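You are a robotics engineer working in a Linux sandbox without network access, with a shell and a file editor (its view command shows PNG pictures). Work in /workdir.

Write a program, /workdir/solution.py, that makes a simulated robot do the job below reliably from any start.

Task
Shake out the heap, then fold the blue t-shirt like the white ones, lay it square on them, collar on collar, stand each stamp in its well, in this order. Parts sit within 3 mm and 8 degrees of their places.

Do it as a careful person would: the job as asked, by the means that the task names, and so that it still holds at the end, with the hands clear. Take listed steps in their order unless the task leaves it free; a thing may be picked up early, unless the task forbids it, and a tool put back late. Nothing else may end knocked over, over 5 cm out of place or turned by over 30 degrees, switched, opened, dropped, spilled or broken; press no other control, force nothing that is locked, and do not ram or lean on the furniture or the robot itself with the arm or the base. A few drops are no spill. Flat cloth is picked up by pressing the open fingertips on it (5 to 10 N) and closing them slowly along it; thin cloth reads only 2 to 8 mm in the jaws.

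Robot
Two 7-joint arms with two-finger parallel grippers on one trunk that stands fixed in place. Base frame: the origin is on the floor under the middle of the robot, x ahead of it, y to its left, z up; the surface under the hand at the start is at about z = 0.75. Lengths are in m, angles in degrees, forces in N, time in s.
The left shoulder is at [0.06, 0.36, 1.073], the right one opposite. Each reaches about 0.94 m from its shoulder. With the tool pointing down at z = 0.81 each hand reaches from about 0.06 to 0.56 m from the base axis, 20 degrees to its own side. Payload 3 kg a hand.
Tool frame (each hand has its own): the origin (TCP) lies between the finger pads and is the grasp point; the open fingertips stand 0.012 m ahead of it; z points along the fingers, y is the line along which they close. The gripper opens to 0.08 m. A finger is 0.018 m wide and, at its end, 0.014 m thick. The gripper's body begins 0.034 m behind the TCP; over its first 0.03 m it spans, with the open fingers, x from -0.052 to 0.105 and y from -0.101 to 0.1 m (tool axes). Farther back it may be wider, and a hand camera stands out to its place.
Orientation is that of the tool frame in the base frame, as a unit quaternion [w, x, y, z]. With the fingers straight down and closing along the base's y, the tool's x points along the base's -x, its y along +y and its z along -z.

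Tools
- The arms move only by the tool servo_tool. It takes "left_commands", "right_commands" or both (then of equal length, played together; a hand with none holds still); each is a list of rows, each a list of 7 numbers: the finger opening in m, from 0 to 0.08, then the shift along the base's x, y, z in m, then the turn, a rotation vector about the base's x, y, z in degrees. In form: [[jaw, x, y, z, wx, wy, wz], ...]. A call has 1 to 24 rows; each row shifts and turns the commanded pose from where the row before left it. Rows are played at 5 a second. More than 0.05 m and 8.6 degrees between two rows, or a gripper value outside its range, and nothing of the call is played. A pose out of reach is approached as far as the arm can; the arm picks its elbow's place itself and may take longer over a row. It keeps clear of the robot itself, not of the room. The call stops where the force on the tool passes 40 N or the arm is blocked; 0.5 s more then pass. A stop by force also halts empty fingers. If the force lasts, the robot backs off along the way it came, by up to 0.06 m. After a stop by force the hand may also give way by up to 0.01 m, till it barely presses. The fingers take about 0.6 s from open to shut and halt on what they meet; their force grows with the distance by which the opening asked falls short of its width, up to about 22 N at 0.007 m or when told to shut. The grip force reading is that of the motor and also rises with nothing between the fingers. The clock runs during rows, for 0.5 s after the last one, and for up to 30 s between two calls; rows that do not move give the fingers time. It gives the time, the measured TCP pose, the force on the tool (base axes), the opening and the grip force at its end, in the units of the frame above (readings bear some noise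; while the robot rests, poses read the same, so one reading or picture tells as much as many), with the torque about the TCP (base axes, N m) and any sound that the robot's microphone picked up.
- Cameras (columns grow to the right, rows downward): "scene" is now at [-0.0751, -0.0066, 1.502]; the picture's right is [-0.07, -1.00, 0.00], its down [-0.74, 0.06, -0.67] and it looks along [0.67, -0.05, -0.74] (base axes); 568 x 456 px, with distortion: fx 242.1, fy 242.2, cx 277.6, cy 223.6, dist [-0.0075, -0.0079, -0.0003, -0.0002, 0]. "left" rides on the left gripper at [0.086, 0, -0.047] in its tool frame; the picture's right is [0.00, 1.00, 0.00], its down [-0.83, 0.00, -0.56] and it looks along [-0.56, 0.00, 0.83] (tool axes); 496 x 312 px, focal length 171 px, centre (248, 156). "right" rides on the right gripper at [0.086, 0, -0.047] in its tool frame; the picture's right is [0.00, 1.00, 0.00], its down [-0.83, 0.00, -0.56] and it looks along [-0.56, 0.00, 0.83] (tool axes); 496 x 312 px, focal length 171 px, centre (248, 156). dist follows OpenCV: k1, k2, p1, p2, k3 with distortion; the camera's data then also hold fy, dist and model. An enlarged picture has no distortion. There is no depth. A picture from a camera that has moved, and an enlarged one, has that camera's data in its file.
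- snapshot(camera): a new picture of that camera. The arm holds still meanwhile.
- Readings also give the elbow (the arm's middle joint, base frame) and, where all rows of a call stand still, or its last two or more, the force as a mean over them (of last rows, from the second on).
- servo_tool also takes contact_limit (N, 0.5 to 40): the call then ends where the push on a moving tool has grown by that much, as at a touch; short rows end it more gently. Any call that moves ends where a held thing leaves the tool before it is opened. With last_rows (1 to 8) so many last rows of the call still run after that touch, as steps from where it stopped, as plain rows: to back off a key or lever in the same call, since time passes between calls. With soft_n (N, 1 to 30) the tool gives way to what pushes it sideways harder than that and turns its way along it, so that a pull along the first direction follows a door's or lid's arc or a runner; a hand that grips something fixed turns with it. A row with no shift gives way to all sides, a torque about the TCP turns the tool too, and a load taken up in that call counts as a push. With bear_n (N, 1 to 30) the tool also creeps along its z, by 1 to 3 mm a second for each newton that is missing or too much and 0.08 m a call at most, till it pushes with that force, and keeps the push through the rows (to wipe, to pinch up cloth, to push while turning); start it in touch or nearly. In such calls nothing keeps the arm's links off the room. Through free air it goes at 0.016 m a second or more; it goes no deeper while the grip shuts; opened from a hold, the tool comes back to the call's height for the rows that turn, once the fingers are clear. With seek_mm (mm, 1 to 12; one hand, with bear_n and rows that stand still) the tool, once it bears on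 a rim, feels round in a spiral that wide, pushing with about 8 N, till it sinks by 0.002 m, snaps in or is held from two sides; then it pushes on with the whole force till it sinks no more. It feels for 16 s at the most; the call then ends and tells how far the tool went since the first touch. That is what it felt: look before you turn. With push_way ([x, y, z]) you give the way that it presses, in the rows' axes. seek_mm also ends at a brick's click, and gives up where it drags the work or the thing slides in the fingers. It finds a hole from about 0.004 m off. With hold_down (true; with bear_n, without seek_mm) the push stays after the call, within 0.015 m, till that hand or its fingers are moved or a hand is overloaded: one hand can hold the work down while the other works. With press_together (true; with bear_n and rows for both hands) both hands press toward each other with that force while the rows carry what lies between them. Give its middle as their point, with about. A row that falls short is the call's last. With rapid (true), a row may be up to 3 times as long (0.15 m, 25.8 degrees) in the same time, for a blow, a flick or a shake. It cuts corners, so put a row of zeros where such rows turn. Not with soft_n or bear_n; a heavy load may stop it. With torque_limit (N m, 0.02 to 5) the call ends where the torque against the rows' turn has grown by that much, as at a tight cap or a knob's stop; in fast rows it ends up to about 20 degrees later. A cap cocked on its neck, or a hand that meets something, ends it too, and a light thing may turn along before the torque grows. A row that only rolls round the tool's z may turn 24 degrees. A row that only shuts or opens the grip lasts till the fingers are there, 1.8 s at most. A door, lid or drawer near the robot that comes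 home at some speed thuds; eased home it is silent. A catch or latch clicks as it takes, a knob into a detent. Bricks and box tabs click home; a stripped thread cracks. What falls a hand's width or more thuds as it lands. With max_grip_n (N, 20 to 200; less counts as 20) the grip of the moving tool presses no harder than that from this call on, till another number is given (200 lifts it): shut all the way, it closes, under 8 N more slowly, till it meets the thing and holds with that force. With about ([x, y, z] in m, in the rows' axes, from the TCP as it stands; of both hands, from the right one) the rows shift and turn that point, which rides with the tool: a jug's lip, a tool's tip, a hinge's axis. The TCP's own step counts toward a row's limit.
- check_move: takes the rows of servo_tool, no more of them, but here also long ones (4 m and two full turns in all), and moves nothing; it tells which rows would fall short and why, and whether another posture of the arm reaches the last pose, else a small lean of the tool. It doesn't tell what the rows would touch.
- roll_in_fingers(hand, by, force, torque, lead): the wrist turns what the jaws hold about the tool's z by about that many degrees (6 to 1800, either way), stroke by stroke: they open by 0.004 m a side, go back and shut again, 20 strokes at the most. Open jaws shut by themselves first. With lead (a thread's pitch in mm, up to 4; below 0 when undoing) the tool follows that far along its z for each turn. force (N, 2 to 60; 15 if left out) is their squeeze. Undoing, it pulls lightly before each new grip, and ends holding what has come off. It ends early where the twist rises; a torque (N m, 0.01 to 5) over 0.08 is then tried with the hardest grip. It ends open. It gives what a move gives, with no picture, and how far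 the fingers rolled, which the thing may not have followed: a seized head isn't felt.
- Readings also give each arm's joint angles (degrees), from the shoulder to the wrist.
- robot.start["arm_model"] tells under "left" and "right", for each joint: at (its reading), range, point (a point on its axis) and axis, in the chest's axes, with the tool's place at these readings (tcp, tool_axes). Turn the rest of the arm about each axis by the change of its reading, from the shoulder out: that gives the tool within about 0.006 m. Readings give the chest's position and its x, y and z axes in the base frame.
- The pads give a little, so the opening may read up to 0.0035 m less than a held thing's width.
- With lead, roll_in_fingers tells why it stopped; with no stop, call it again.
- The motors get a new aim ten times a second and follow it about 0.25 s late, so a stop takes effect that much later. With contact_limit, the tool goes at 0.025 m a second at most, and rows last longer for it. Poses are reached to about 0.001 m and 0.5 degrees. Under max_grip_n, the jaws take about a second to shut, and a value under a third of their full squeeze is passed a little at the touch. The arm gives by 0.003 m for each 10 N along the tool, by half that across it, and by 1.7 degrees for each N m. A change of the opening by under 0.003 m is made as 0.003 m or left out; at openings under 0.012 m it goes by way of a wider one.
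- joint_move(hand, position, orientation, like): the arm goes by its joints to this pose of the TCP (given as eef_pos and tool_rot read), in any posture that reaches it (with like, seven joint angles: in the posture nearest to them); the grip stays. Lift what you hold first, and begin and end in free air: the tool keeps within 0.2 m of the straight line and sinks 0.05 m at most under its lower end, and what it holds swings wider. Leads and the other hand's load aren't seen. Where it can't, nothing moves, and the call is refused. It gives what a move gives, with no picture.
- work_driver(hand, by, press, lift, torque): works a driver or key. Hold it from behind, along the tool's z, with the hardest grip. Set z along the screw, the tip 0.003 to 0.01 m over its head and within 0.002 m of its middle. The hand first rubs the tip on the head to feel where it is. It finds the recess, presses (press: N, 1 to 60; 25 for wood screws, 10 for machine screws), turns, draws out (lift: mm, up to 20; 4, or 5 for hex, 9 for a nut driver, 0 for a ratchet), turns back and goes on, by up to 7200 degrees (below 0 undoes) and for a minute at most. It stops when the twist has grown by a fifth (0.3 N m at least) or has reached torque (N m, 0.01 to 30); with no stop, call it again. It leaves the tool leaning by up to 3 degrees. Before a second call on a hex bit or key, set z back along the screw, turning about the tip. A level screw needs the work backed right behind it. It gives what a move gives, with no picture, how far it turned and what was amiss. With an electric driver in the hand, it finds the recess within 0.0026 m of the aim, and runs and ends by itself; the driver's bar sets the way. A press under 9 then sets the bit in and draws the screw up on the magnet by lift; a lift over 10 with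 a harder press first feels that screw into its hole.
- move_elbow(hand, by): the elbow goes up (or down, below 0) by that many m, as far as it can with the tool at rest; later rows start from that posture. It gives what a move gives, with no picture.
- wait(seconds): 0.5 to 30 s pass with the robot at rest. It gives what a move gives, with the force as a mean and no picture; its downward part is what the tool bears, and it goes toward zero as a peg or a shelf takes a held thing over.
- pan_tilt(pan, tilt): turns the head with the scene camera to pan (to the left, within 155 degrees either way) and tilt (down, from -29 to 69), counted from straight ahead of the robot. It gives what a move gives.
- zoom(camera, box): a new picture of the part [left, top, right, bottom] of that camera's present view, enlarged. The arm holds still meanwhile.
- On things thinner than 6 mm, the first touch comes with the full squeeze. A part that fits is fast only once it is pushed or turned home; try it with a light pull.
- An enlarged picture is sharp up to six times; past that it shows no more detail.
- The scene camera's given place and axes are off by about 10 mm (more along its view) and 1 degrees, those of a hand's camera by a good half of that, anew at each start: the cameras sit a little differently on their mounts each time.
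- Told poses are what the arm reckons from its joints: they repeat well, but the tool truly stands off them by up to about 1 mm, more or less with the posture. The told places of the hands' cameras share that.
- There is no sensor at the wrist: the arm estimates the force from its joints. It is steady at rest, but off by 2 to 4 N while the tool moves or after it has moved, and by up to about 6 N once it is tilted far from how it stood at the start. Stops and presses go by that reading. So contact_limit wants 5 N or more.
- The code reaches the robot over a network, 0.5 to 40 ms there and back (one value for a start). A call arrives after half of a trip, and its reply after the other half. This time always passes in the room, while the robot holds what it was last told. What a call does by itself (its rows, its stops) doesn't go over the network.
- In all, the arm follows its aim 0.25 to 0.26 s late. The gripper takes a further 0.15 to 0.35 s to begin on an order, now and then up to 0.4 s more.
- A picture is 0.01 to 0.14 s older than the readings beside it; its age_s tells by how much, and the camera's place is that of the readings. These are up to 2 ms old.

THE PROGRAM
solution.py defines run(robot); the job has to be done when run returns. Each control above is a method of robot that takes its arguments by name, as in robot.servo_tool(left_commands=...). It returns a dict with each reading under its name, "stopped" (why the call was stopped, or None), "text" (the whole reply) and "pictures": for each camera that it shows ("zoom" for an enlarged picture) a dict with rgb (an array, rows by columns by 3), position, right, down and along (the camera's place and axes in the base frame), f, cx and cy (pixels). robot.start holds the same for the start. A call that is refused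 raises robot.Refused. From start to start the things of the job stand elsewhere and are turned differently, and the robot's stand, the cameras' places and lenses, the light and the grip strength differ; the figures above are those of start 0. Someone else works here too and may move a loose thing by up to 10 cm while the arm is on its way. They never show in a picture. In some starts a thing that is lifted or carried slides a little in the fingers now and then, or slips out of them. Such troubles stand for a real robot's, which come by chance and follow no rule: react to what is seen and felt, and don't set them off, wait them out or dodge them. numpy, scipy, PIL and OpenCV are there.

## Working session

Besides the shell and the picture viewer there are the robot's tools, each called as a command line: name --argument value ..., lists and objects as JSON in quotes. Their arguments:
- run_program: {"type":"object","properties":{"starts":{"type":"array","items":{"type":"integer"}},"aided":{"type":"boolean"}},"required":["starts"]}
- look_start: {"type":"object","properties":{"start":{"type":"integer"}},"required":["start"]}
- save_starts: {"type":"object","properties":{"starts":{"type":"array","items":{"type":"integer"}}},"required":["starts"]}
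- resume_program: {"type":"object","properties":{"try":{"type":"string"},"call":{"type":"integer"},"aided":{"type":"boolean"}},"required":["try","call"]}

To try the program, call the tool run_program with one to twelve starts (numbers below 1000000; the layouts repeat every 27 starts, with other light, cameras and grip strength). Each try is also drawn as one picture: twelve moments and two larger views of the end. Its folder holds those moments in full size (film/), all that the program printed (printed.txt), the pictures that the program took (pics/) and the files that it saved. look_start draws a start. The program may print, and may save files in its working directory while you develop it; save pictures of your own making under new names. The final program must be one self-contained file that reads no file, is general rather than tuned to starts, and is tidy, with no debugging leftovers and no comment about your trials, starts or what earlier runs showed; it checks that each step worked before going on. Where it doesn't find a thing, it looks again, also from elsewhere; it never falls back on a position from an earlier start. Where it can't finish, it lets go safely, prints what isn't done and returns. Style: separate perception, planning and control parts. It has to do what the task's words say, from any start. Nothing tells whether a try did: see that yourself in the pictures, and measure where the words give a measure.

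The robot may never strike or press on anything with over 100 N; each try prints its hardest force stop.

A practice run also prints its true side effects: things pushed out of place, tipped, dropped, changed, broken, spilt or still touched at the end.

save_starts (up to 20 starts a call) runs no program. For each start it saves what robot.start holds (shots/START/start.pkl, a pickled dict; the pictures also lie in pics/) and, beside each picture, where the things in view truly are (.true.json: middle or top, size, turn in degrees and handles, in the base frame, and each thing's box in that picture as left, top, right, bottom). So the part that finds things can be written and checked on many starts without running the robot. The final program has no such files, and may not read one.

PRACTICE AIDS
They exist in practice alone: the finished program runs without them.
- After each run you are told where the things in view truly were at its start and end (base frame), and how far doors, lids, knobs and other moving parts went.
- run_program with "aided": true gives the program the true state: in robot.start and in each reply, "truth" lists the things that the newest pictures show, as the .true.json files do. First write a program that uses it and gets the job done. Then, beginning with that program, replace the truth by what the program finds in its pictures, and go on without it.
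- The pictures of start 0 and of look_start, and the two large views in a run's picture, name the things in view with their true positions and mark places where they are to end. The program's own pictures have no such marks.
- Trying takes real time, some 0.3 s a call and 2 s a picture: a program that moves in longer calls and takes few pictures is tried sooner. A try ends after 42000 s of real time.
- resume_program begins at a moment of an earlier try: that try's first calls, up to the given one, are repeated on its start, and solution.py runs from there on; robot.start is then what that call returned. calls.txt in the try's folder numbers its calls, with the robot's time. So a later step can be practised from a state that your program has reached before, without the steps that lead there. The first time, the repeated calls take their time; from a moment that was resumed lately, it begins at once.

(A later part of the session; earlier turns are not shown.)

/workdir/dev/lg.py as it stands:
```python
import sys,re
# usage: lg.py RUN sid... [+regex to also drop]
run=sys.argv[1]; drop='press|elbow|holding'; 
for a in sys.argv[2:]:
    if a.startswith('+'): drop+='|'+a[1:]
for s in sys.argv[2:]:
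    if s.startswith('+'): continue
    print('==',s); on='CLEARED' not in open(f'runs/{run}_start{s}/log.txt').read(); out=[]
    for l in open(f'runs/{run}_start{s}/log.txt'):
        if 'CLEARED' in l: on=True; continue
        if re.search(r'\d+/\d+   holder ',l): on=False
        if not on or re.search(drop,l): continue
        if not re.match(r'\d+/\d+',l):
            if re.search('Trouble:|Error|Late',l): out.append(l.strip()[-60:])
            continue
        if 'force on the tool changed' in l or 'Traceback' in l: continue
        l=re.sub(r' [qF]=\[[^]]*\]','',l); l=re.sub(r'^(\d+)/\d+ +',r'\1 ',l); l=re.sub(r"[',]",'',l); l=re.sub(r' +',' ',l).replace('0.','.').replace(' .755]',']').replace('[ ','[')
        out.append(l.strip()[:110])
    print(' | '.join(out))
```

run_program --starts '[9,14,16,20,5,15,21,25,0,2,24,10]' --aided true

```text
start 9: the program ran to its end; ended at 560 s after 505 calls; force stops 0; side effects: none; picture: runs/021_start9/film.png
truly, at the start (base frame, m): blue t-shirt middle [0.645, -0.288, 0.782], its own corners (two of the hem, then the upper outer ends) [[0.73, -0.273, 0.752], [0.654, -0.293, 0.751], [0.597, -0.19, 0.751], [0.702, -0.362, 0.751]], the middle of its top edge [0.556, -0.261, 0.752], 20% lying open; stamp holder middle [0.696, 0.076, 0.768], turned -90.0 degrees; round stamp middle [0.551, -0.078, 0.765], turned 3.0 degrees; square stamp middle [0.47, -0.13, 0.775], turned 107.0 degrees; triangular stamp middle [0.55, 0.075, 0.784], turned -80.0 degrees; hexagonal stamp middle [0.5, 0.015, 0.784], turned 89.0 degrees; oval stamp middle [0.572, 0.144, 0.784], turned 83.0 degrees; stamp board middle [0.626, 0.076, 0.754], turned -90.0 degrees; folded white t-shirt middle [0.613, -0.533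, 0.781], turned -68.0 degrees; folded white t-shirt middle [0.615, -0.54, 0.76], turned -71.0 degrees
truly, at the end (base frame, m): blue t-shirt middle [0.603, -0.524, 0.805], its own corners (two of the hem, then the upper outer ends) [[0.635, -0.411, 0.752], [0.694, -0.544, 0.795], [0.624, -0.52, 0.819], [0.636, -0.507, 0.796]], the middle of its top edge [0.72, -0.515, 0.793], 29% lying open; stamp holder middle [0.696, 0.076, 0.768], turned -90.0 degrees; round stamp middle [0.721, 0.132, 0.792], turned -32.0 degrees; square stamp middle [0.722, 0.076, 0.792], turned 90.0 degrees; triangular stamp middle [0.722, 0.02, 0.792], turned -90.0 degrees; hexagonal stamp middle [0.671, 0.105, 0.792], turned 90.0 degrees; oval stamp middle [0.67, 0.047, 0.792], turned 90.0 degrees; folded white t-shirt middle [0.609, -0.525, 0.781], turned -67.0 degrees; folded white t-shirt middle [0.611, -0.53, 0.76], turned -70.0 degrees
Not done: folding and stacking the shirt (late).

start 14: the program ran to its end; ended at 498 s after 431 calls; force stops 0; side effects: none; picture: runs/021_start14/film.png
truly, at the start (base frame, m): blue t-shirt middle [0.695, -0.238, 0.782], its own corners (two of the hem, then the upper outer ends) [[0.78, -0.224, 0.752], [0.704, -0.243, 0.751], [0.647, -0.14, 0.751], [0.752, -0.312, 0.751]], the middle of its top edge [0.605, -0.211, 0.752], 20% lying open; stamp holder middle [0.746, 0.126, 0.768], turned -90.0 degrees; round stamp middle [0.542, 0.042, 0.784], turned -37.0 degrees; square stamp middle [0.657, 0.196, 0.784], turned -7.0 degrees; triangular stamp middle [0.655, -0.026, 0.767], turned 10.0 degrees; hexagonal stamp middle [0.565, 0.21, 0.784], turned 27.0 degrees; oval stamp middle [0.479, 0.12, 0.761],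 turned 121.0 degrees; stamp board middle [0.676, 0.126, 0.754], turned -90.0 degrees; folded white t-shirt middle [0.714, -0.523, 0.781], turned -61.0 degrees; folded white t-shirt middle [0.716, -0.534, 0.76], turned -63.0 degrees
truly, at the end (base frame, m): blue t-shirt middle [0.701, -0.519, 0.808], its own corners (two of the hem, then the upper outer ends) [[0.72, -0.393, 0.752], [0.788, -0.513, 0.8], [0.715, -0.48, 0.826], [0.759, -0.528, 0.813]], the middle of its top edge [0.807, -0.483, 0.796], 27% lying open; stamp holder middle [0.737, 0.121, 0.768], turned -89.0 degrees; round stamp middle [0.76, 0.178, 0.792], turned -43.0 degrees; square stamp middle [0.762, 0.122, 0.792], turned 1.0 degrees; triangular stamp middle [0.757, 0.07, 0.792], turned 30.0 degrees; hexagonal stamp middle [0.71, 0.15, 0.792], turned 31.0 degrees; oval stamp middle [0.712, 0.092, 0.792], turned 91.0 degrees; folded white t-shirt middle [0.712, -0.521, 0.781], turned -60.0 degrees; folded white t-shirt middle [0.713, -0.528, 0.76], turned -62.0 degrees

start 16: the program ran to its end; ended at 455 s after 398 calls; force stops 0; side effects: none; picture: runs/021_start16/film.png
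truly, at the start (base frame, m): blue t-shirt middle [0.695, -0.088, 0.782], its own corners (two of the hem, then the upper outer ends) [[0.78, -0.073, 0.752], [0.704, -0.093, 0.751], [0.647, 0.01, 0.751], [0.752, -0.162, 0.751]], the middle of its top edge [0.606, -0.061, 0.752], 20% lying open; stamp holder middle [0.659, 0.39, 0.766], turned 90.0 degrees; round stamp middle [0.538, 0.184, 0.784], turned 92.0 degrees; square stamp middle [0.609, 0.272, 0.784], turned 3.0 degrees; triangular stamp middle [0.502, 0.306, 0.775], turned 88.0 degrees; hexagonal stamp middle [0.56, 0.367, 0.784], turned 76.0 degrees; oval stamp middle [0.671, 0.149, 0.762], turned -121.0 degrees; stamp board middle [0.676, 0.276, 0.754], turned -90.0 degrees
truly, at the end (base frame, m): blue t-shirt middle [0.664, -0.453, 0.802], its own corners (two of the hem, then the upper outer ends) [[0.678, -0.344, 0.773], [0.76, -0.47, 0.796], [0.677, -0.397, 0.812], [0.722, -0.412, 0.795]], the middle of its top edge [0.779, -0.418, 0.793], 31% lying open; stamp holder middle [0.659, 0.39, 0.766], turned 90.0 degrees; round stamp middle [0.635, 0.336, 0.796], turned 91.0 degrees; square stamp middle [0.634, 0.392, 0.791], turned 0.0 degrees; triangular stamp middle [0.633, 0.447, 0.786], turned 90.0 degrees; hexagonal stamp middle [0.686, 0.363, 0.793], turned 91.0 degrees; oval stamp middle [0.685, 0.421, 0.788], turned -90.0 degrees; folded white t-shirt middle [0.68, -0.452, 0.781], turned -60.0 degrees; folded white t-shirt middle [0.681, -0.461, 0.76], turned -63.0 degrees

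start 20: the program ran to its end; ended at 672 s after 667 calls; force stops 0; side effects: none; picture: runs/021_start20/film.png
truly, at the start (base frame, m): blue t-shirt middle [0.695, -0.138, 0.782], its own corners (two of the hem, then the upper outer ends) [[0.78, -0.124, 0.752], [0.704, -0.143, 0.751], [0.647, -0.04, 0.751], [0.752, -0.212, 0.751]], the middle of its top edge [0.606, -0.111, 0.752], 20% lying open; stamp holder middle [0.746, 0.226, 0.768], turned -90.0 degrees; round stamp middle [0.639, 0.231, 0.784], turned -114.0 degrees; square stamp middle [0.628, 0.314, 0.784], turned 23.0 degrees; triangular stamp middle [0.565, 0.224, 0.784], turned -115.0 degrees; hexagonal stamp middle [0.624, 0.15, 0.784], turned 23.0 degrees; oval stamp middle [0.564, 0.29, 0.784], turned -30.0 degrees; stamp board middle [0.676, 0.226, 0.754], turned -90.0 degrees; folded white t-shirt middle [0.67, -0.424, 0.781], turned -66.0 degrees; folded white t-shirt middle [0.672, -0.433, 0.76], turned -69.0 degrees
truly, at the end (base frame, m): blue t-shirt middle [0.652, -0.409, 0.807], its own corners (two of the hem, then the upper outer ends) [[0.719, -0.303, 0.804], [0.743, -0.418, 0.797], [0.663, -0.352, 0.815], [0.672, -0.392, 0.796]], the middle of its top edge [0.756, -0.379, 0.793], 26% lying open; stamp holder middle [0.747, 0.226, 0.768], turned -90.0 degrees; round stamp middle [0.773, 0.282, 0.792], turned -120.0 degrees; square stamp middle [0.772, 0.226, 0.792], turned 0.0 degrees; triangular stamp middle [0.772, 0.17, 0.792], turned -90.0 degrees; hexagonal stamp middle [0.721, 0.255, 0.792], turned 30.0 degrees; oval stamp middle [0.721, 0.197, 0.792], turned -90.0 degrees; folded white t-shirt middle [0.666, -0.416, 0.781], turned -70.0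 degrees; folded white t-shirt middle [0.667, -0.42, 0.76], turned -72.0 degrees

start 5: the program ran to its end; ended at 411 s after 381 calls; force stops 0; side effects: none; picture: runs/021_start5/film.png
truly, at the start (base frame, m): blue t-shirt middle [0.647, -0.12, 0.782], its own corners (two of the hem, then the upper outer ends) [[0.562, -0.135, 0.752], [0.638, -0.115, 0.751], [0.695, -0.218, 0.751], [0.59, -0.046, 0.751]], the middle of its top edge [0.736, -0.147, 0.752], 20% lying open; stamp holder middle [0.696, 0.226, 0.768], turned -90.0 degrees; round stamp middle [0.597, 0.07, 0.765], turned -161.0 degrees; square stamp middle [0.584, 0.258, 0.784], turned -70.0 degrees; triangular stamp middle [0.512, 0.152, 0.784], turned 162.0 degrees; hexagonal stamp middle [0.475, 0.224, 0.784], turned 17.0 degrees; oval stamp middle [0.453, 0.308, 0.78], turned 16.0 degrees; stamp board middle [0.626, 0.226, 0.754], turned -90.0 degrees; folded white t-shirt middle [0.63, -0.411, 0.781], turned -114.0 degrees; folded white t-shirt middle [0.624, -0.413, 0.76], turned -117.0 degrees
truly, at the end (base frame, m): blue t-shirt middle [0.636, -0.408, 0.804], its own corners (two of the hem, then the upper outer ends) [[0.75, -0.358, 0.752], [0.687, -0.491, 0.796], [0.612, -0.496, 0.795], [0.699, -0.412, 0.797]], the middle of its top edge [0.728, -0.479, 0.793], 29% lying open; stamp holder middle [0.695, 0.226, 0.768], turned -90.0 degrees; round stamp middle [0.721, 0.282, 0.792], turned 150.0 degrees; square stamp middle [0.72, 0.226, 0.792], turned -91.0 degrees; triangular stamp middle [0.714, 0.166, 0.792], turned 149.0 degrees; hexagonal stamp middle [0.67, 0.255, 0.792], turned 30.0 degrees; oval stamp middle [0.669, 0.198, 0.792], turned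 89.0 degrees; folded white t-shirt middle [0.637, -0.413, 0.781], turned -116.0 degrees; folded white t-shirt middle [0.633, -0.412, 0.76], turned -118.0 degrees

start 15: the program ran to its end; ended at 451 s after 390 calls; force stops 0; side effects: none; picture: runs/021_start15/film.png
truly, at the start (base frame, m): blue t-shirt middle [0.547, -0.12, 0.782], its own corners (two of the hem, then the upper outer ends) [[0.462, -0.135, 0.752], [0.538, -0.115, 0.751], [0.595, -0.218, 0.751], [0.49, -0.046, 0.751]], the middle of its top edge [0.636, -0.147, 0.752], 20% lying open; stamp holder middle [0.596, 0.226, 0.768], turned -90.0 degrees; round stamp middle [0.408, 0.164, 0.784], turned -90.0 degrees; square stamp middle [0.492, 0.298, 0.784], turned 147.0 degrees; triangular stamp middle [0.415, 0.224, 0.784], turned -115.0 degrees; hexagonal stamp middle [0.46, 0.137, 0.784], turned -173.0 degrees; oval stamp middle [0.481, 0.203, 0.784], turned -92.0 degrees; stamp board middle [0.526, 0.226, 0.754], turned -90.0 degrees; folded white t-shirt middle [0.571, -0.413, 0.781], turned -112.0 degrees; folded white t-shirt middle [0.565, -0.416, 0.76], turned -115.0 degrees
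truly, at the end (base frame, m): blue t-shirt middle [0.576, -0.403, 0.806], its own corners (two of the hem, then the upper outer ends) [[0.7, -0.355, 0.785], [0.618, -0.492, 0.793], [0.565, -0.432, 0.801], [0.609, -0.363, 0.814]], the middle of its top edge [0.67, -0.479, 0.793], 29% lying open; stamp holder middle [0.596, 0.226, 0.768], turned -90.0 degrees; round stamp middle [0.621, 0.282, 0.792], turned -92.0 degrees; square stamp middle [0.621, 0.226, 0.792], turned 180.0 degrees; triangular stamp middle [0.622, 0.17, 0.792], turned -90.0 degrees; hexagonal stamp middle [0.57, 0.256, 0.792], turned -150.0 degrees; oval stamp middle [0.57, 0.197, 0.792], turned -90.0 degrees; folded white t-shirt middle [0.576, -0.415, 0.781], turned -114.0 degrees; folded white t-shirt middle [0.572, -0.414, 0.76], turned -114.0 degrees

start 21: the program ran to its end; ended at 533 s after 471 calls; force stops 0; side effects: none; picture: runs/021_start21/film.png
truly, at the start (base frame, m): blue t-shirt middle [0.495, -0.238, 0.782], its own corners (two of the hem, then the upper outer ends) [[0.58, -0.223, 0.752], [0.504, -0.243, 0.751], [0.447, -0.14, 0.751], [0.552, -0.312, 0.751]], the middle of its top edge [0.406, -0.211, 0.752], 20% lying open; stamp holder middle [0.546, 0.126, 0.768], turned -90.0 degrees; round stamp middle [0.336, 0.01, 0.779], turned 37.0 degrees; square stamp middle [0.432, 0.192, 0.784], turned 88.0 degrees; triangular stamp middle [0.347, 0.086, 0.784], turned 8.0 degrees; hexagonal stamp middle [0.413, 0.014, 0.78], turned 141.0 degrees; oval stamp middle [0.411, 0.118, 0.784], turned 151.0 degrees; stamp board middle [0.476, 0.126, 0.754], turned -90.0 degrees; folded white t-shirt middle [0.472, -0.611, 0.781], turned -71.0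 degrees; folded white t-shirt middle [0.475, -0.616, 0.76], turned -74.0 degrees
truly, at the end (base frame, m): blue t-shirt middle [0.437, -0.603, 0.808], its own corners (two of the hem, then the upper outer ends) [[0.507, -0.51, 0.796], [0.535, -0.612, 0.796], [0.467, -0.626, 0.805], [0.435, -0.58, 0.796]], the middle of its top edge [0.545, -0.576, 0.793], 25% lying open; stamp holder middle [0.546, 0.126, 0.768], turned -90.0 degrees; round stamp middle [0.571, 0.182, 0.792], turned 29.0 degrees; square stamp middle [0.572, 0.126, 0.792], turned 90.0 degrees; triangular stamp middle [0.564, 0.075, 0.792], turned 30.0 degrees; hexagonal stamp middle [0.521, 0.156, 0.792], turned 150.0 degrees; oval stamp middle [0.521, 0.098, 0.792], turned 90.0 degrees; folded white t-shirt middle [0.463, -0.605, 0.781], turned -77.0 degrees; folded white t-shirt middle [0.465, -0.605, 0.76], turned -80.0 degrees

start 25: the program ran to its end; ended at 452 s after 395 calls; force stops 0; side effects: none; picture: runs/021_start25/film.png
truly, at the start (base frame, m): blue t-shirt middle [0.495, -0.288, 0.782], its own corners (two of the hem, then the upper outer ends) [[0.58, -0.273, 0.752], [0.504, -0.293, 0.751], [0.447, -0.19, 0.751], [0.552, -0.362, 0.751]], the middle of its top edge [0.406, -0.261, 0.752], 20% lying open; stamp holder middle [0.546, 0.076, 0.768], turned -90.0 degrees; round stamp middle [0.403, -0.039, 0.775], turned 163.0 degrees; square stamp middle [0.439, 0.17, 0.784], turned -108.0 degrees; triangular stamp middle [0.337, 0.053, 0.784], turned -121.0 degrees; hexagonal stamp middle [0.428, 0.067, 0.784], turned -34.0 degrees; oval stamp middle [0.353, 0.227, 0.762], turned 153.0 degrees; stamp board middle [0.476, 0.076, 0.754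], turned -90.0 degrees; folded white t-shirt middle [0.499, -0.591, 0.781], turned -98.0 degrees; folded white t-shirt middle [0.496, -0.604, 0.76], turned -101.0 degrees
truly, at the end (base frame, m): blue t-shirt middle [0.482, -0.572, 0.804], its own corners (two of the hem, then the upper outer ends) [[0.558, -0.482, 0.752], [0.555, -0.619, 0.799], [0.503, -0.621, 0.803], [0.537, -0.502, 0.801]], the middle of its top edge [0.597, -0.591, 0.793], 28% lying open; stamp holder middle [0.546, 0.076, 0.768], turned -90.0 degrees; round stamp middle [0.571, 0.132, 0.792], turned 164.0 degrees; square stamp middle [0.571, 0.075, 0.792], turned -90.0 degrees; triangular stamp middle [0.572, 0.02, 0.792], turned -90.0 degrees; hexagonal stamp middle [0.52, 0.105, 0.792], turned -30.0 degrees; oval stamp middle [0.52, 0.047, 0.792], turned 90.0 degrees; folded white t-shirt middle [0.496, -0.584, 0.781], turned -94.0 degrees; folded white t-shirt middle [0.495, -0.593, 0.76], turned -97.0 degrees

start 0: the program ran to its end; ended at 450 s after 388 calls; force stops 0; side effects: none; picture: runs/021_start0/film.png
truly, at the start (base frame, m): blue t-shirt middle [0.595, -0.238, 0.782], its own corners (two of the hem, then the upper outer ends) [[0.68, -0.224, 0.752], [0.604, -0.243, 0.751], [0.547, -0.14, 0.751], [0.652, -0.312, 0.751]], the middle of its top edge [0.505, -0.211, 0.752], 20% lying open; stamp holder middle [0.646, 0.126, 0.768], turned -90.0 degrees; round stamp middle [0.434, 0.042, 0.784], turned -55.0 degrees; square stamp middle [0.528, 0.112, 0.784], turned 146.0 degrees; triangular stamp middle [0.465, 0.124, 0.784], turned -115.0 degrees; hexagonal stamp middle [0.544, -0.021, 0.764], turned -147.0 degrees; oval stamp middle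 [0.44, 0.236, 0.775], turned 153.0 degrees; stamp board middle [0.576, 0.126, 0.754], turned -90.0 degrees; folded white t-shirt middle [0.588, -0.493, 0.781], turned -83.0 degrees; folded white t-shirt middle [0.59, -0.497, 0.76], turned -85.0 degrees
truly, at the end (base frame, m): blue t-shirt middle [0.576, -0.483, 0.804], its own corners (two of the hem, then the upper outer ends) [[0.645, -0.373, 0.752], [0.679, -0.529, 0.793], [0.59, -0.508, 0.802], [0.606, -0.384, 0.797]], the middle of its top edge [0.692, -0.484, 0.793], 29% lying open; stamp holder middle [0.646, 0.126, 0.768], turned -90.0 degrees; round stamp middle [0.671, 0.182, 0.792], turned -59.0 degrees; square stamp middle [0.671, 0.126, 0.792], turned 180.0 degrees; triangular stamp middle [0.672, 0.07, 0.792], turned -90.0 degrees; hexagonal stamp middle [0.62, 0.155, 0.792], turned 90.0 degrees; oval stamp middle [0.62, 0.097, 0.792], turned 90.0 degrees; folded white t-shirt middle [0.583, -0.49, 0.781], turned -81.0 degrees; folded white t-shirt middle [0.585, -0.488, 0.76], turned -83.0 degrees

start 2: the program ran to its end; ended at 478 s after 424 calls; force stops 0; side effects: none; picture: runs/021_start2/film.png
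truly, at the start (base frame, m): blue t-shirt middle [0.647, -0.22, 0.782], its own corners (two of the hem, then the upper outer ends) [[0.562, -0.235, 0.752], [0.638, -0.215, 0.751], [0.695, -0.318, 0.751], [0.59, -0.146, 0.751]], the middle of its top edge [0.736, -0.247, 0.752], 20% lying open; stamp holder middle [0.696, 0.126, 0.768], turned -90.0 degrees; round stamp middle [0.496, 0.032, 0.784], turned -129.0 degrees; square stamp middle [0.566, 0.2, 0.784], turned -50.0 degrees; triangular stamp middle [0.515, 0.124, 0.784], turned -115.0 degrees; hexagonal stamp middle [0.571, 0.042, 0.784], turned -41.0 degrees; oval stamp middle [0.476, 0.2, 0.784], turned -94.0 degrees; stamp board middle [0.626, 0.126, 0.754], turned -90.0 degrees
truly, at the end (base frame, m): blue t-shirt middle [0.575, -0.57, 0.805], its own corners (two of the hem, then the upper outer ends) [[0.661, -0.494, 0.752], [0.646, -0.638, 0.801], [0.592, -0.63, 0.801], [0.628, -0.553, 0.799]], the middle of its top edge [0.691, -0.623, 0.793], 30% lying open; stamp holder middle [0.696, 0.125, 0.768], turned -90.0 degrees; round stamp middle [0.722, 0.181, 0.792], turned -135.0 degrees; square stamp middle [0.721, 0.125, 0.792], turned 0.0 degrees; triangular stamp middle [0.722, 0.069, 0.792], turned -89.0 degrees; hexagonal stamp middle [0.67, 0.155, 0.792], turned -30.0 degrees; oval stamp middle [0.67, 0.097, 0.792], turned -91.0 degrees; folded white t-shirt middle [0.588, -0.574, 0.781], turned -97.0 degrees; folded white t-shirt middle [0.586, -0.586, 0.76], turned -99.0 degrees

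start 24: the program ran to its end; ended at 472 s after 407 calls; force stops 0; side effects: none; picture: runs/021_start24/film.png
truly, at the start (base frame, m): blue t-shirt middle [0.597, -0.27, 0.782], its own corners (two of the hem, then the upper outer ends) [[0.512, -0.285, 0.752], [0.588, -0.265, 0.751], [0.645, -0.368, 0.751], [0.54, -0.196, 0.751]], the middle of its top edge [0.686, -0.297, 0.752], 20% lying open; stamp holder middle [0.646, 0.076, 0.768], turned -90.0 degrees; round stamp middle [0.403, -0.02, 0.779], turned -20.0 degrees; square stamp middle [0.406, 0.224, 0.763], turned -159.0 degrees; triangular stamp middle [0.403, 0.06, 0.779], turned 103.0 degrees; hexagonal stamp middle [0.496, 0.075, 0.784], turned 40.0 degrees; oval stamp middle [0.46, -0.06, 0.762], turned 118.0 degrees; stamp board middle [0.576, 0.076, 0.754], turned -90.0 degrees; folded white t-shirt middle [0.596, -0.62, 0.781], turned -61.0 degrees; folded white t-shirt middle [0.598, -0.632, 0.76], turned -64.0 degrees
truly, at the end (base frame, m): blue t-shirt middle [0.587, -0.603, 0.807], its own corners (two of the hem, then the upper outer ends) [[0.625, -0.494, 0.8], [0.683, -0.605, 0.799], [0.617, -0.632, 0.803], [0.583, -0.537, 0.818]], the middle of its top edge [0.696, -0.571, 0.793], 27% lying open; stamp holder middle [0.647, 0.077, 0.768], turned -91.0 degrees; round stamp middle [0.672, 0.133, 0.792], turned -30.0 degrees; square stamp middle [0.672, 0.077, 0.792], turned 89.0 degrees; triangular stamp middle [0.664, 0.017, 0.792], turned 150.0 degrees; hexagonal stamp middle [0.621, 0.106, 0.792], turned 29.0 degrees; oval stamp middle [0.621, 0.049, 0.792], turned 89.0 degrees; folded white t-shirt middle [0.598, -0.603, 0.781], turned -59.0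 degrees; folded white t-shirt middle [0.601, -0.612, 0.76], turned -62.0 degrees

start 10: the program ran to its end; ended at 456 s after 394 calls; force stops 0; side effects: none; picture: runs/021_start10/film.png
truly, at the start (base frame, m): blue t-shirt middle [0.645, -0.138, 0.782], its own corners (two of the hem, then the upper outer ends) [[0.73, -0.124, 0.752], [0.654, -0.143, 0.751], [0.597, -0.04, 0.751], [0.702, -0.212, 0.751]], the middle of its top edge [0.556, -0.111, 0.752], 20% lying open; stamp holder middle [0.696, 0.226, 0.768], turned -90.0 degrees; round stamp middle [0.481, 0.073, 0.765], turned 177.0 degrees; square stamp middle [0.45, 0.24, 0.779], turned 170.0 degrees; triangular stamp middle [0.515, 0.224, 0.784], turned -115.0 degrees; hexagonal stamp middle [0.607, 0.157, 0.784], turned 75.0 degrees; oval stamp middle [0.595, 0.287, 0.784], turned -170.0 degrees; stamp board middle [0.626, 0.226, 0.754], turned -90.0 degrees; folded white t-shirt middle [0.627, -0.434, 0.781], turned -80.0 degrees; folded white t-shirt middle [0.629, -0.436, 0.76], turned -83.0 degrees
truly, at the end (base frame, m): blue t-shirt middle [0.618, -0.421, 0.805], its own corners (two of the hem, then the upper outer ends) [[0.66, -0.325, 0.752], [0.698, -0.449, 0.795], [0.631, -0.472, 0.807], [0.669, -0.383, 0.797]], the middle of its top edge [0.737, -0.425, 0.793], 29% lying open; stamp holder middle [0.696, 0.226, 0.768], turned -90.0 degrees; round stamp middle [0.721, 0.282, 0.792], turned 162.0 degrees; square stamp middle [0.721, 0.226, 0.792], turned 180.0 degrees; triangular stamp middle [0.721, 0.17, 0.792], turned -90.0 degrees; hexagonal stamp middle [0.671, 0.255, 0.792], turned 90.0 degrees; oval stamp middle [0.67, 0.197, 0.792],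 turned -90.0 degrees; folded white t-shirt middle [0.629, -0.428, 0.781], turned -81.0 degrees; folded white t-shirt middle [0.631, -0.427, 0.76], turned -83.0 degrees
Not done: folding and stacking the shirt (late).
```

```bash
cd /workdir && python dev/lg.py 021 9 14 16 20 5 15 21 25 0 2 24 10 | cut -c1-220 | head -120; ls runs/021_start0 | head -100 | tr '\n' ' '
```

```text
== 9
117 plan .6 {r: (-178 [0] [])} | 117 tip right [.595 -.197 .75 ] -88 corner 2 at 8 | 124 pinched {r: .0026} | 136 plan .1 {l: (-31 [0] [])} | 136 tip left [.653 -.117 .75 ] -101 corner 0 at 18 | 143 pinched {l: .0029} | 
== 14
96 unwind left [26. 33. -67. 94. 31. 75. -27.] [-15. 17. -15. 95. 4. 68. -11.] .0007 | 102 plan .6 {r: (-178 [0] [])} | 102 tip right [.647 -.148 .75 ] -88 corner 2 at 8 | 115 pinched {r: .0034} | 128 plan .2 {l: (-42 [0
== 16
104 plan .6 {r: (-179 [0] [])} | 104 tip right [.642 .001 .75 ] -89 corner 2 at 10 | 112 pinched {r: .0025} | 122 plan .1 {l: (-42 [0] [])} | 122 tip left [.736 -.007 .75 ] -112 corner 0 at 23 | 128 pinched {l: .0024} | 
== 20
82 plan .6 {r: (-178 [0] [])} | 82 tip right [.644 -.048 .75 ] -88 corner 2 at 9 | 90 pinched {r: .003} | 102 plan .1 {l: (-44 [0] [])} | 102 tip left [.688 .013 .75 ] -114 corner 0 at 24 | 113 pinched {l: .0037} | 123 s
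== 5
92 plan .0 {r: (0 [0] [])} | 92 tip right [.698 -.21 .75 ] 90 corner 2 at 8 | 98 pinched {r: .0032} | 106 plan .1 {l: (-36 [0] [])} | 106 tip left [.707 -.043 .75 ] -106 corner 3 at 17 | 113 pinched {l: .0032} | 121 stre
== 15
93 plan .0 {r: (0 [0] [])} | 93 tip right [.6 -.211 .75 ] 90 corner 2 at 8 | 99 pinched {r: .0022} | 108 plan .1 {l: (-42 [0] [])} | 108 tip left [.538 .034 .75 ] -112 corner 0 at 23 | 114 pinched {l: .004} | 123 stretch
== 21
114 plan .6 {r: (-177 [0] [])} | 114 tip right [.445 -.148 .75 ] -87 corner 2 at 9 | 125 pinched {r: .0037} | 136 plan .1 {l: (-46 [0] [])} | 136 tip left [.555 -.136 .75 ] -116 corner 0 at 24 | 147 pinched {l: .0036} | 
== 25
78 plan .6 {r: (-177 [0] [])} | 78 tip right [.444 -.199 .75 ] -87 corner 2 at 10 | 89 pinched {r: .0038} | 100 plan .2 {l: (-52 [0] [])} | 100 tip left [.571 -.145 .75 ] -122 corner 0 at 26 | 105 pinched {l: .0032} | 11
== 0
90 plan .6 {r: (-179 [0] [])} | 90 tip right [.546 -.149 .75 ] -89 corner 2 at 9 | 101 pinched {r: .0038} | 112 plan .1 {l: (-47 [0] [])} | 112 tip left [.582 -.087 .75 ] -117 corner 0 at 27 | 122 pinched {l: .0042} | 13
== 2
96 plan .0 {r: (-2 [0] [])} | 96 tip right [.701 -.311 .75 ] 88 corner 2 at 9 | 102 pinched {r: .0028} | 111 plan .0 {l: (-29 [0] [])} | 111 tip left [.611 -.149 .75 ] -99 corner 0 at 27 | 121 pinched {l: .0039} | 129 st
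== 24
100 plan .0 {r: (-2 [0] [])} | 100 tip right [.649 -.359 .75 ] 88 corner 2 at 10 | 110 pinched {r: .0031} | 120 plan .1 {l: (-52 [0] [])} | 120 tip left [.59 -.174 .75 ] -122 corner 0 at 37 | 126 pinched {l: .0038} | 135
== 10
99 plan .6 {r: (-178 [0] [])} | 99 tip right [.595 -.048 .75 ] -88 corner 2 at 9 | 107 pinched {r: .0029} | 119 plan .2 {l: (-47 [0] [])} | 119 tip left [.687 -.043 .75 ] -117 corner 0 at 25 | 125 pinched {l: .0017} | 13
calls.txt film film.png log.txt p001_search.pkl p001_search.png p002_measure_mount.pkl p002_measure_mount.png p003_measure_mount.pkl p003_measure_mount.png p004_measure_mount.pkl p004_measure_mount.png p005_measure_mount.pkl p005_measure_mount.png p006_measure_mount.pkl p006_measure_mount.png p007_search.pkl p007_search.png p008_measure_mount.pkl p008_measure_mount.png p009_measure_mount.pkl p009_measure_mount.png p010_measure_mount.pkl p010_measure_mount.png p011_measure_mount.pkl p011_measure_mount.png p012_measure_mount.pkl p012_measure_mount.png p013_survey.pkl p013_survey.png p014_clear_the_way.pkl p014_clear_the_way.png p015_clear_the_way.pkl p015_clear_the_way.png p016_inspect_stamp.pkl p016_inspect_stamp.png p017_inspect_stamp.pkl p017_inspect_stamp.png p018_inspect_stamp.pkl p018_inspect_stamp.png p019_inspect_stamp.pkl p019_inspect_stamp.png p020_inspect_stamp.pkl p020_inspect_stamp.png p021_inspect_stamp.pkl p021_inspect_stamp.png p022_inspect_stamp.pkl p022_inspect_stamp.png p023_inspect_stamp.pkl p023_inspect_stamp.png p024_inspect_stamp.pkl p024_inspect_stamp.png p025_inspect_stamp.pkl p025_inspect_stamp.png p026_stand_aside.pkl p026_stand_aside.png p027_take.pkl p027_take.png p028_inspect_stamp.pkl p028_inspect_stamp.png p029_inspect_stamp.pkl p029_inspect_stamp.png p030_stand_aside.pkl p030_stand_aside.png p031_take.pkl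 p031_take.png p032_inspect_stamp.pkl p032_inspect_stamp.png p033_inspect_stamp.pkl p033_inspect_stamp.png p034_pick_up.pkl p034_pick_up.png p035_pick_up.pkl p035_pick_up.png p036_pick_up.pkl p036_pick_up.png p037_take_lowest.pkl p037_take_lowest.png p038_stretch.pkl p038_stretch.png p039_take_free_sleeve.pkl p039_take_free_sleeve.png p040_stretch.pkl p040_stretch.png p041_hang_by_hem.pkl p041_hang_by_hem.png p042_lay_open.pkl p042_lay_open.png p043_fold_sides.pkl p043_fold_sides.png p044_fold_sides.pkl p044_fold_sides.png p045_fold_sides.pkl p045_fold_sides.png p046_fold_hem.pkl p046_fold_hem.png p047_find_pile.pkl p047_find_pile.png p048_find_pile.pkl p048_find_pile.png 
```

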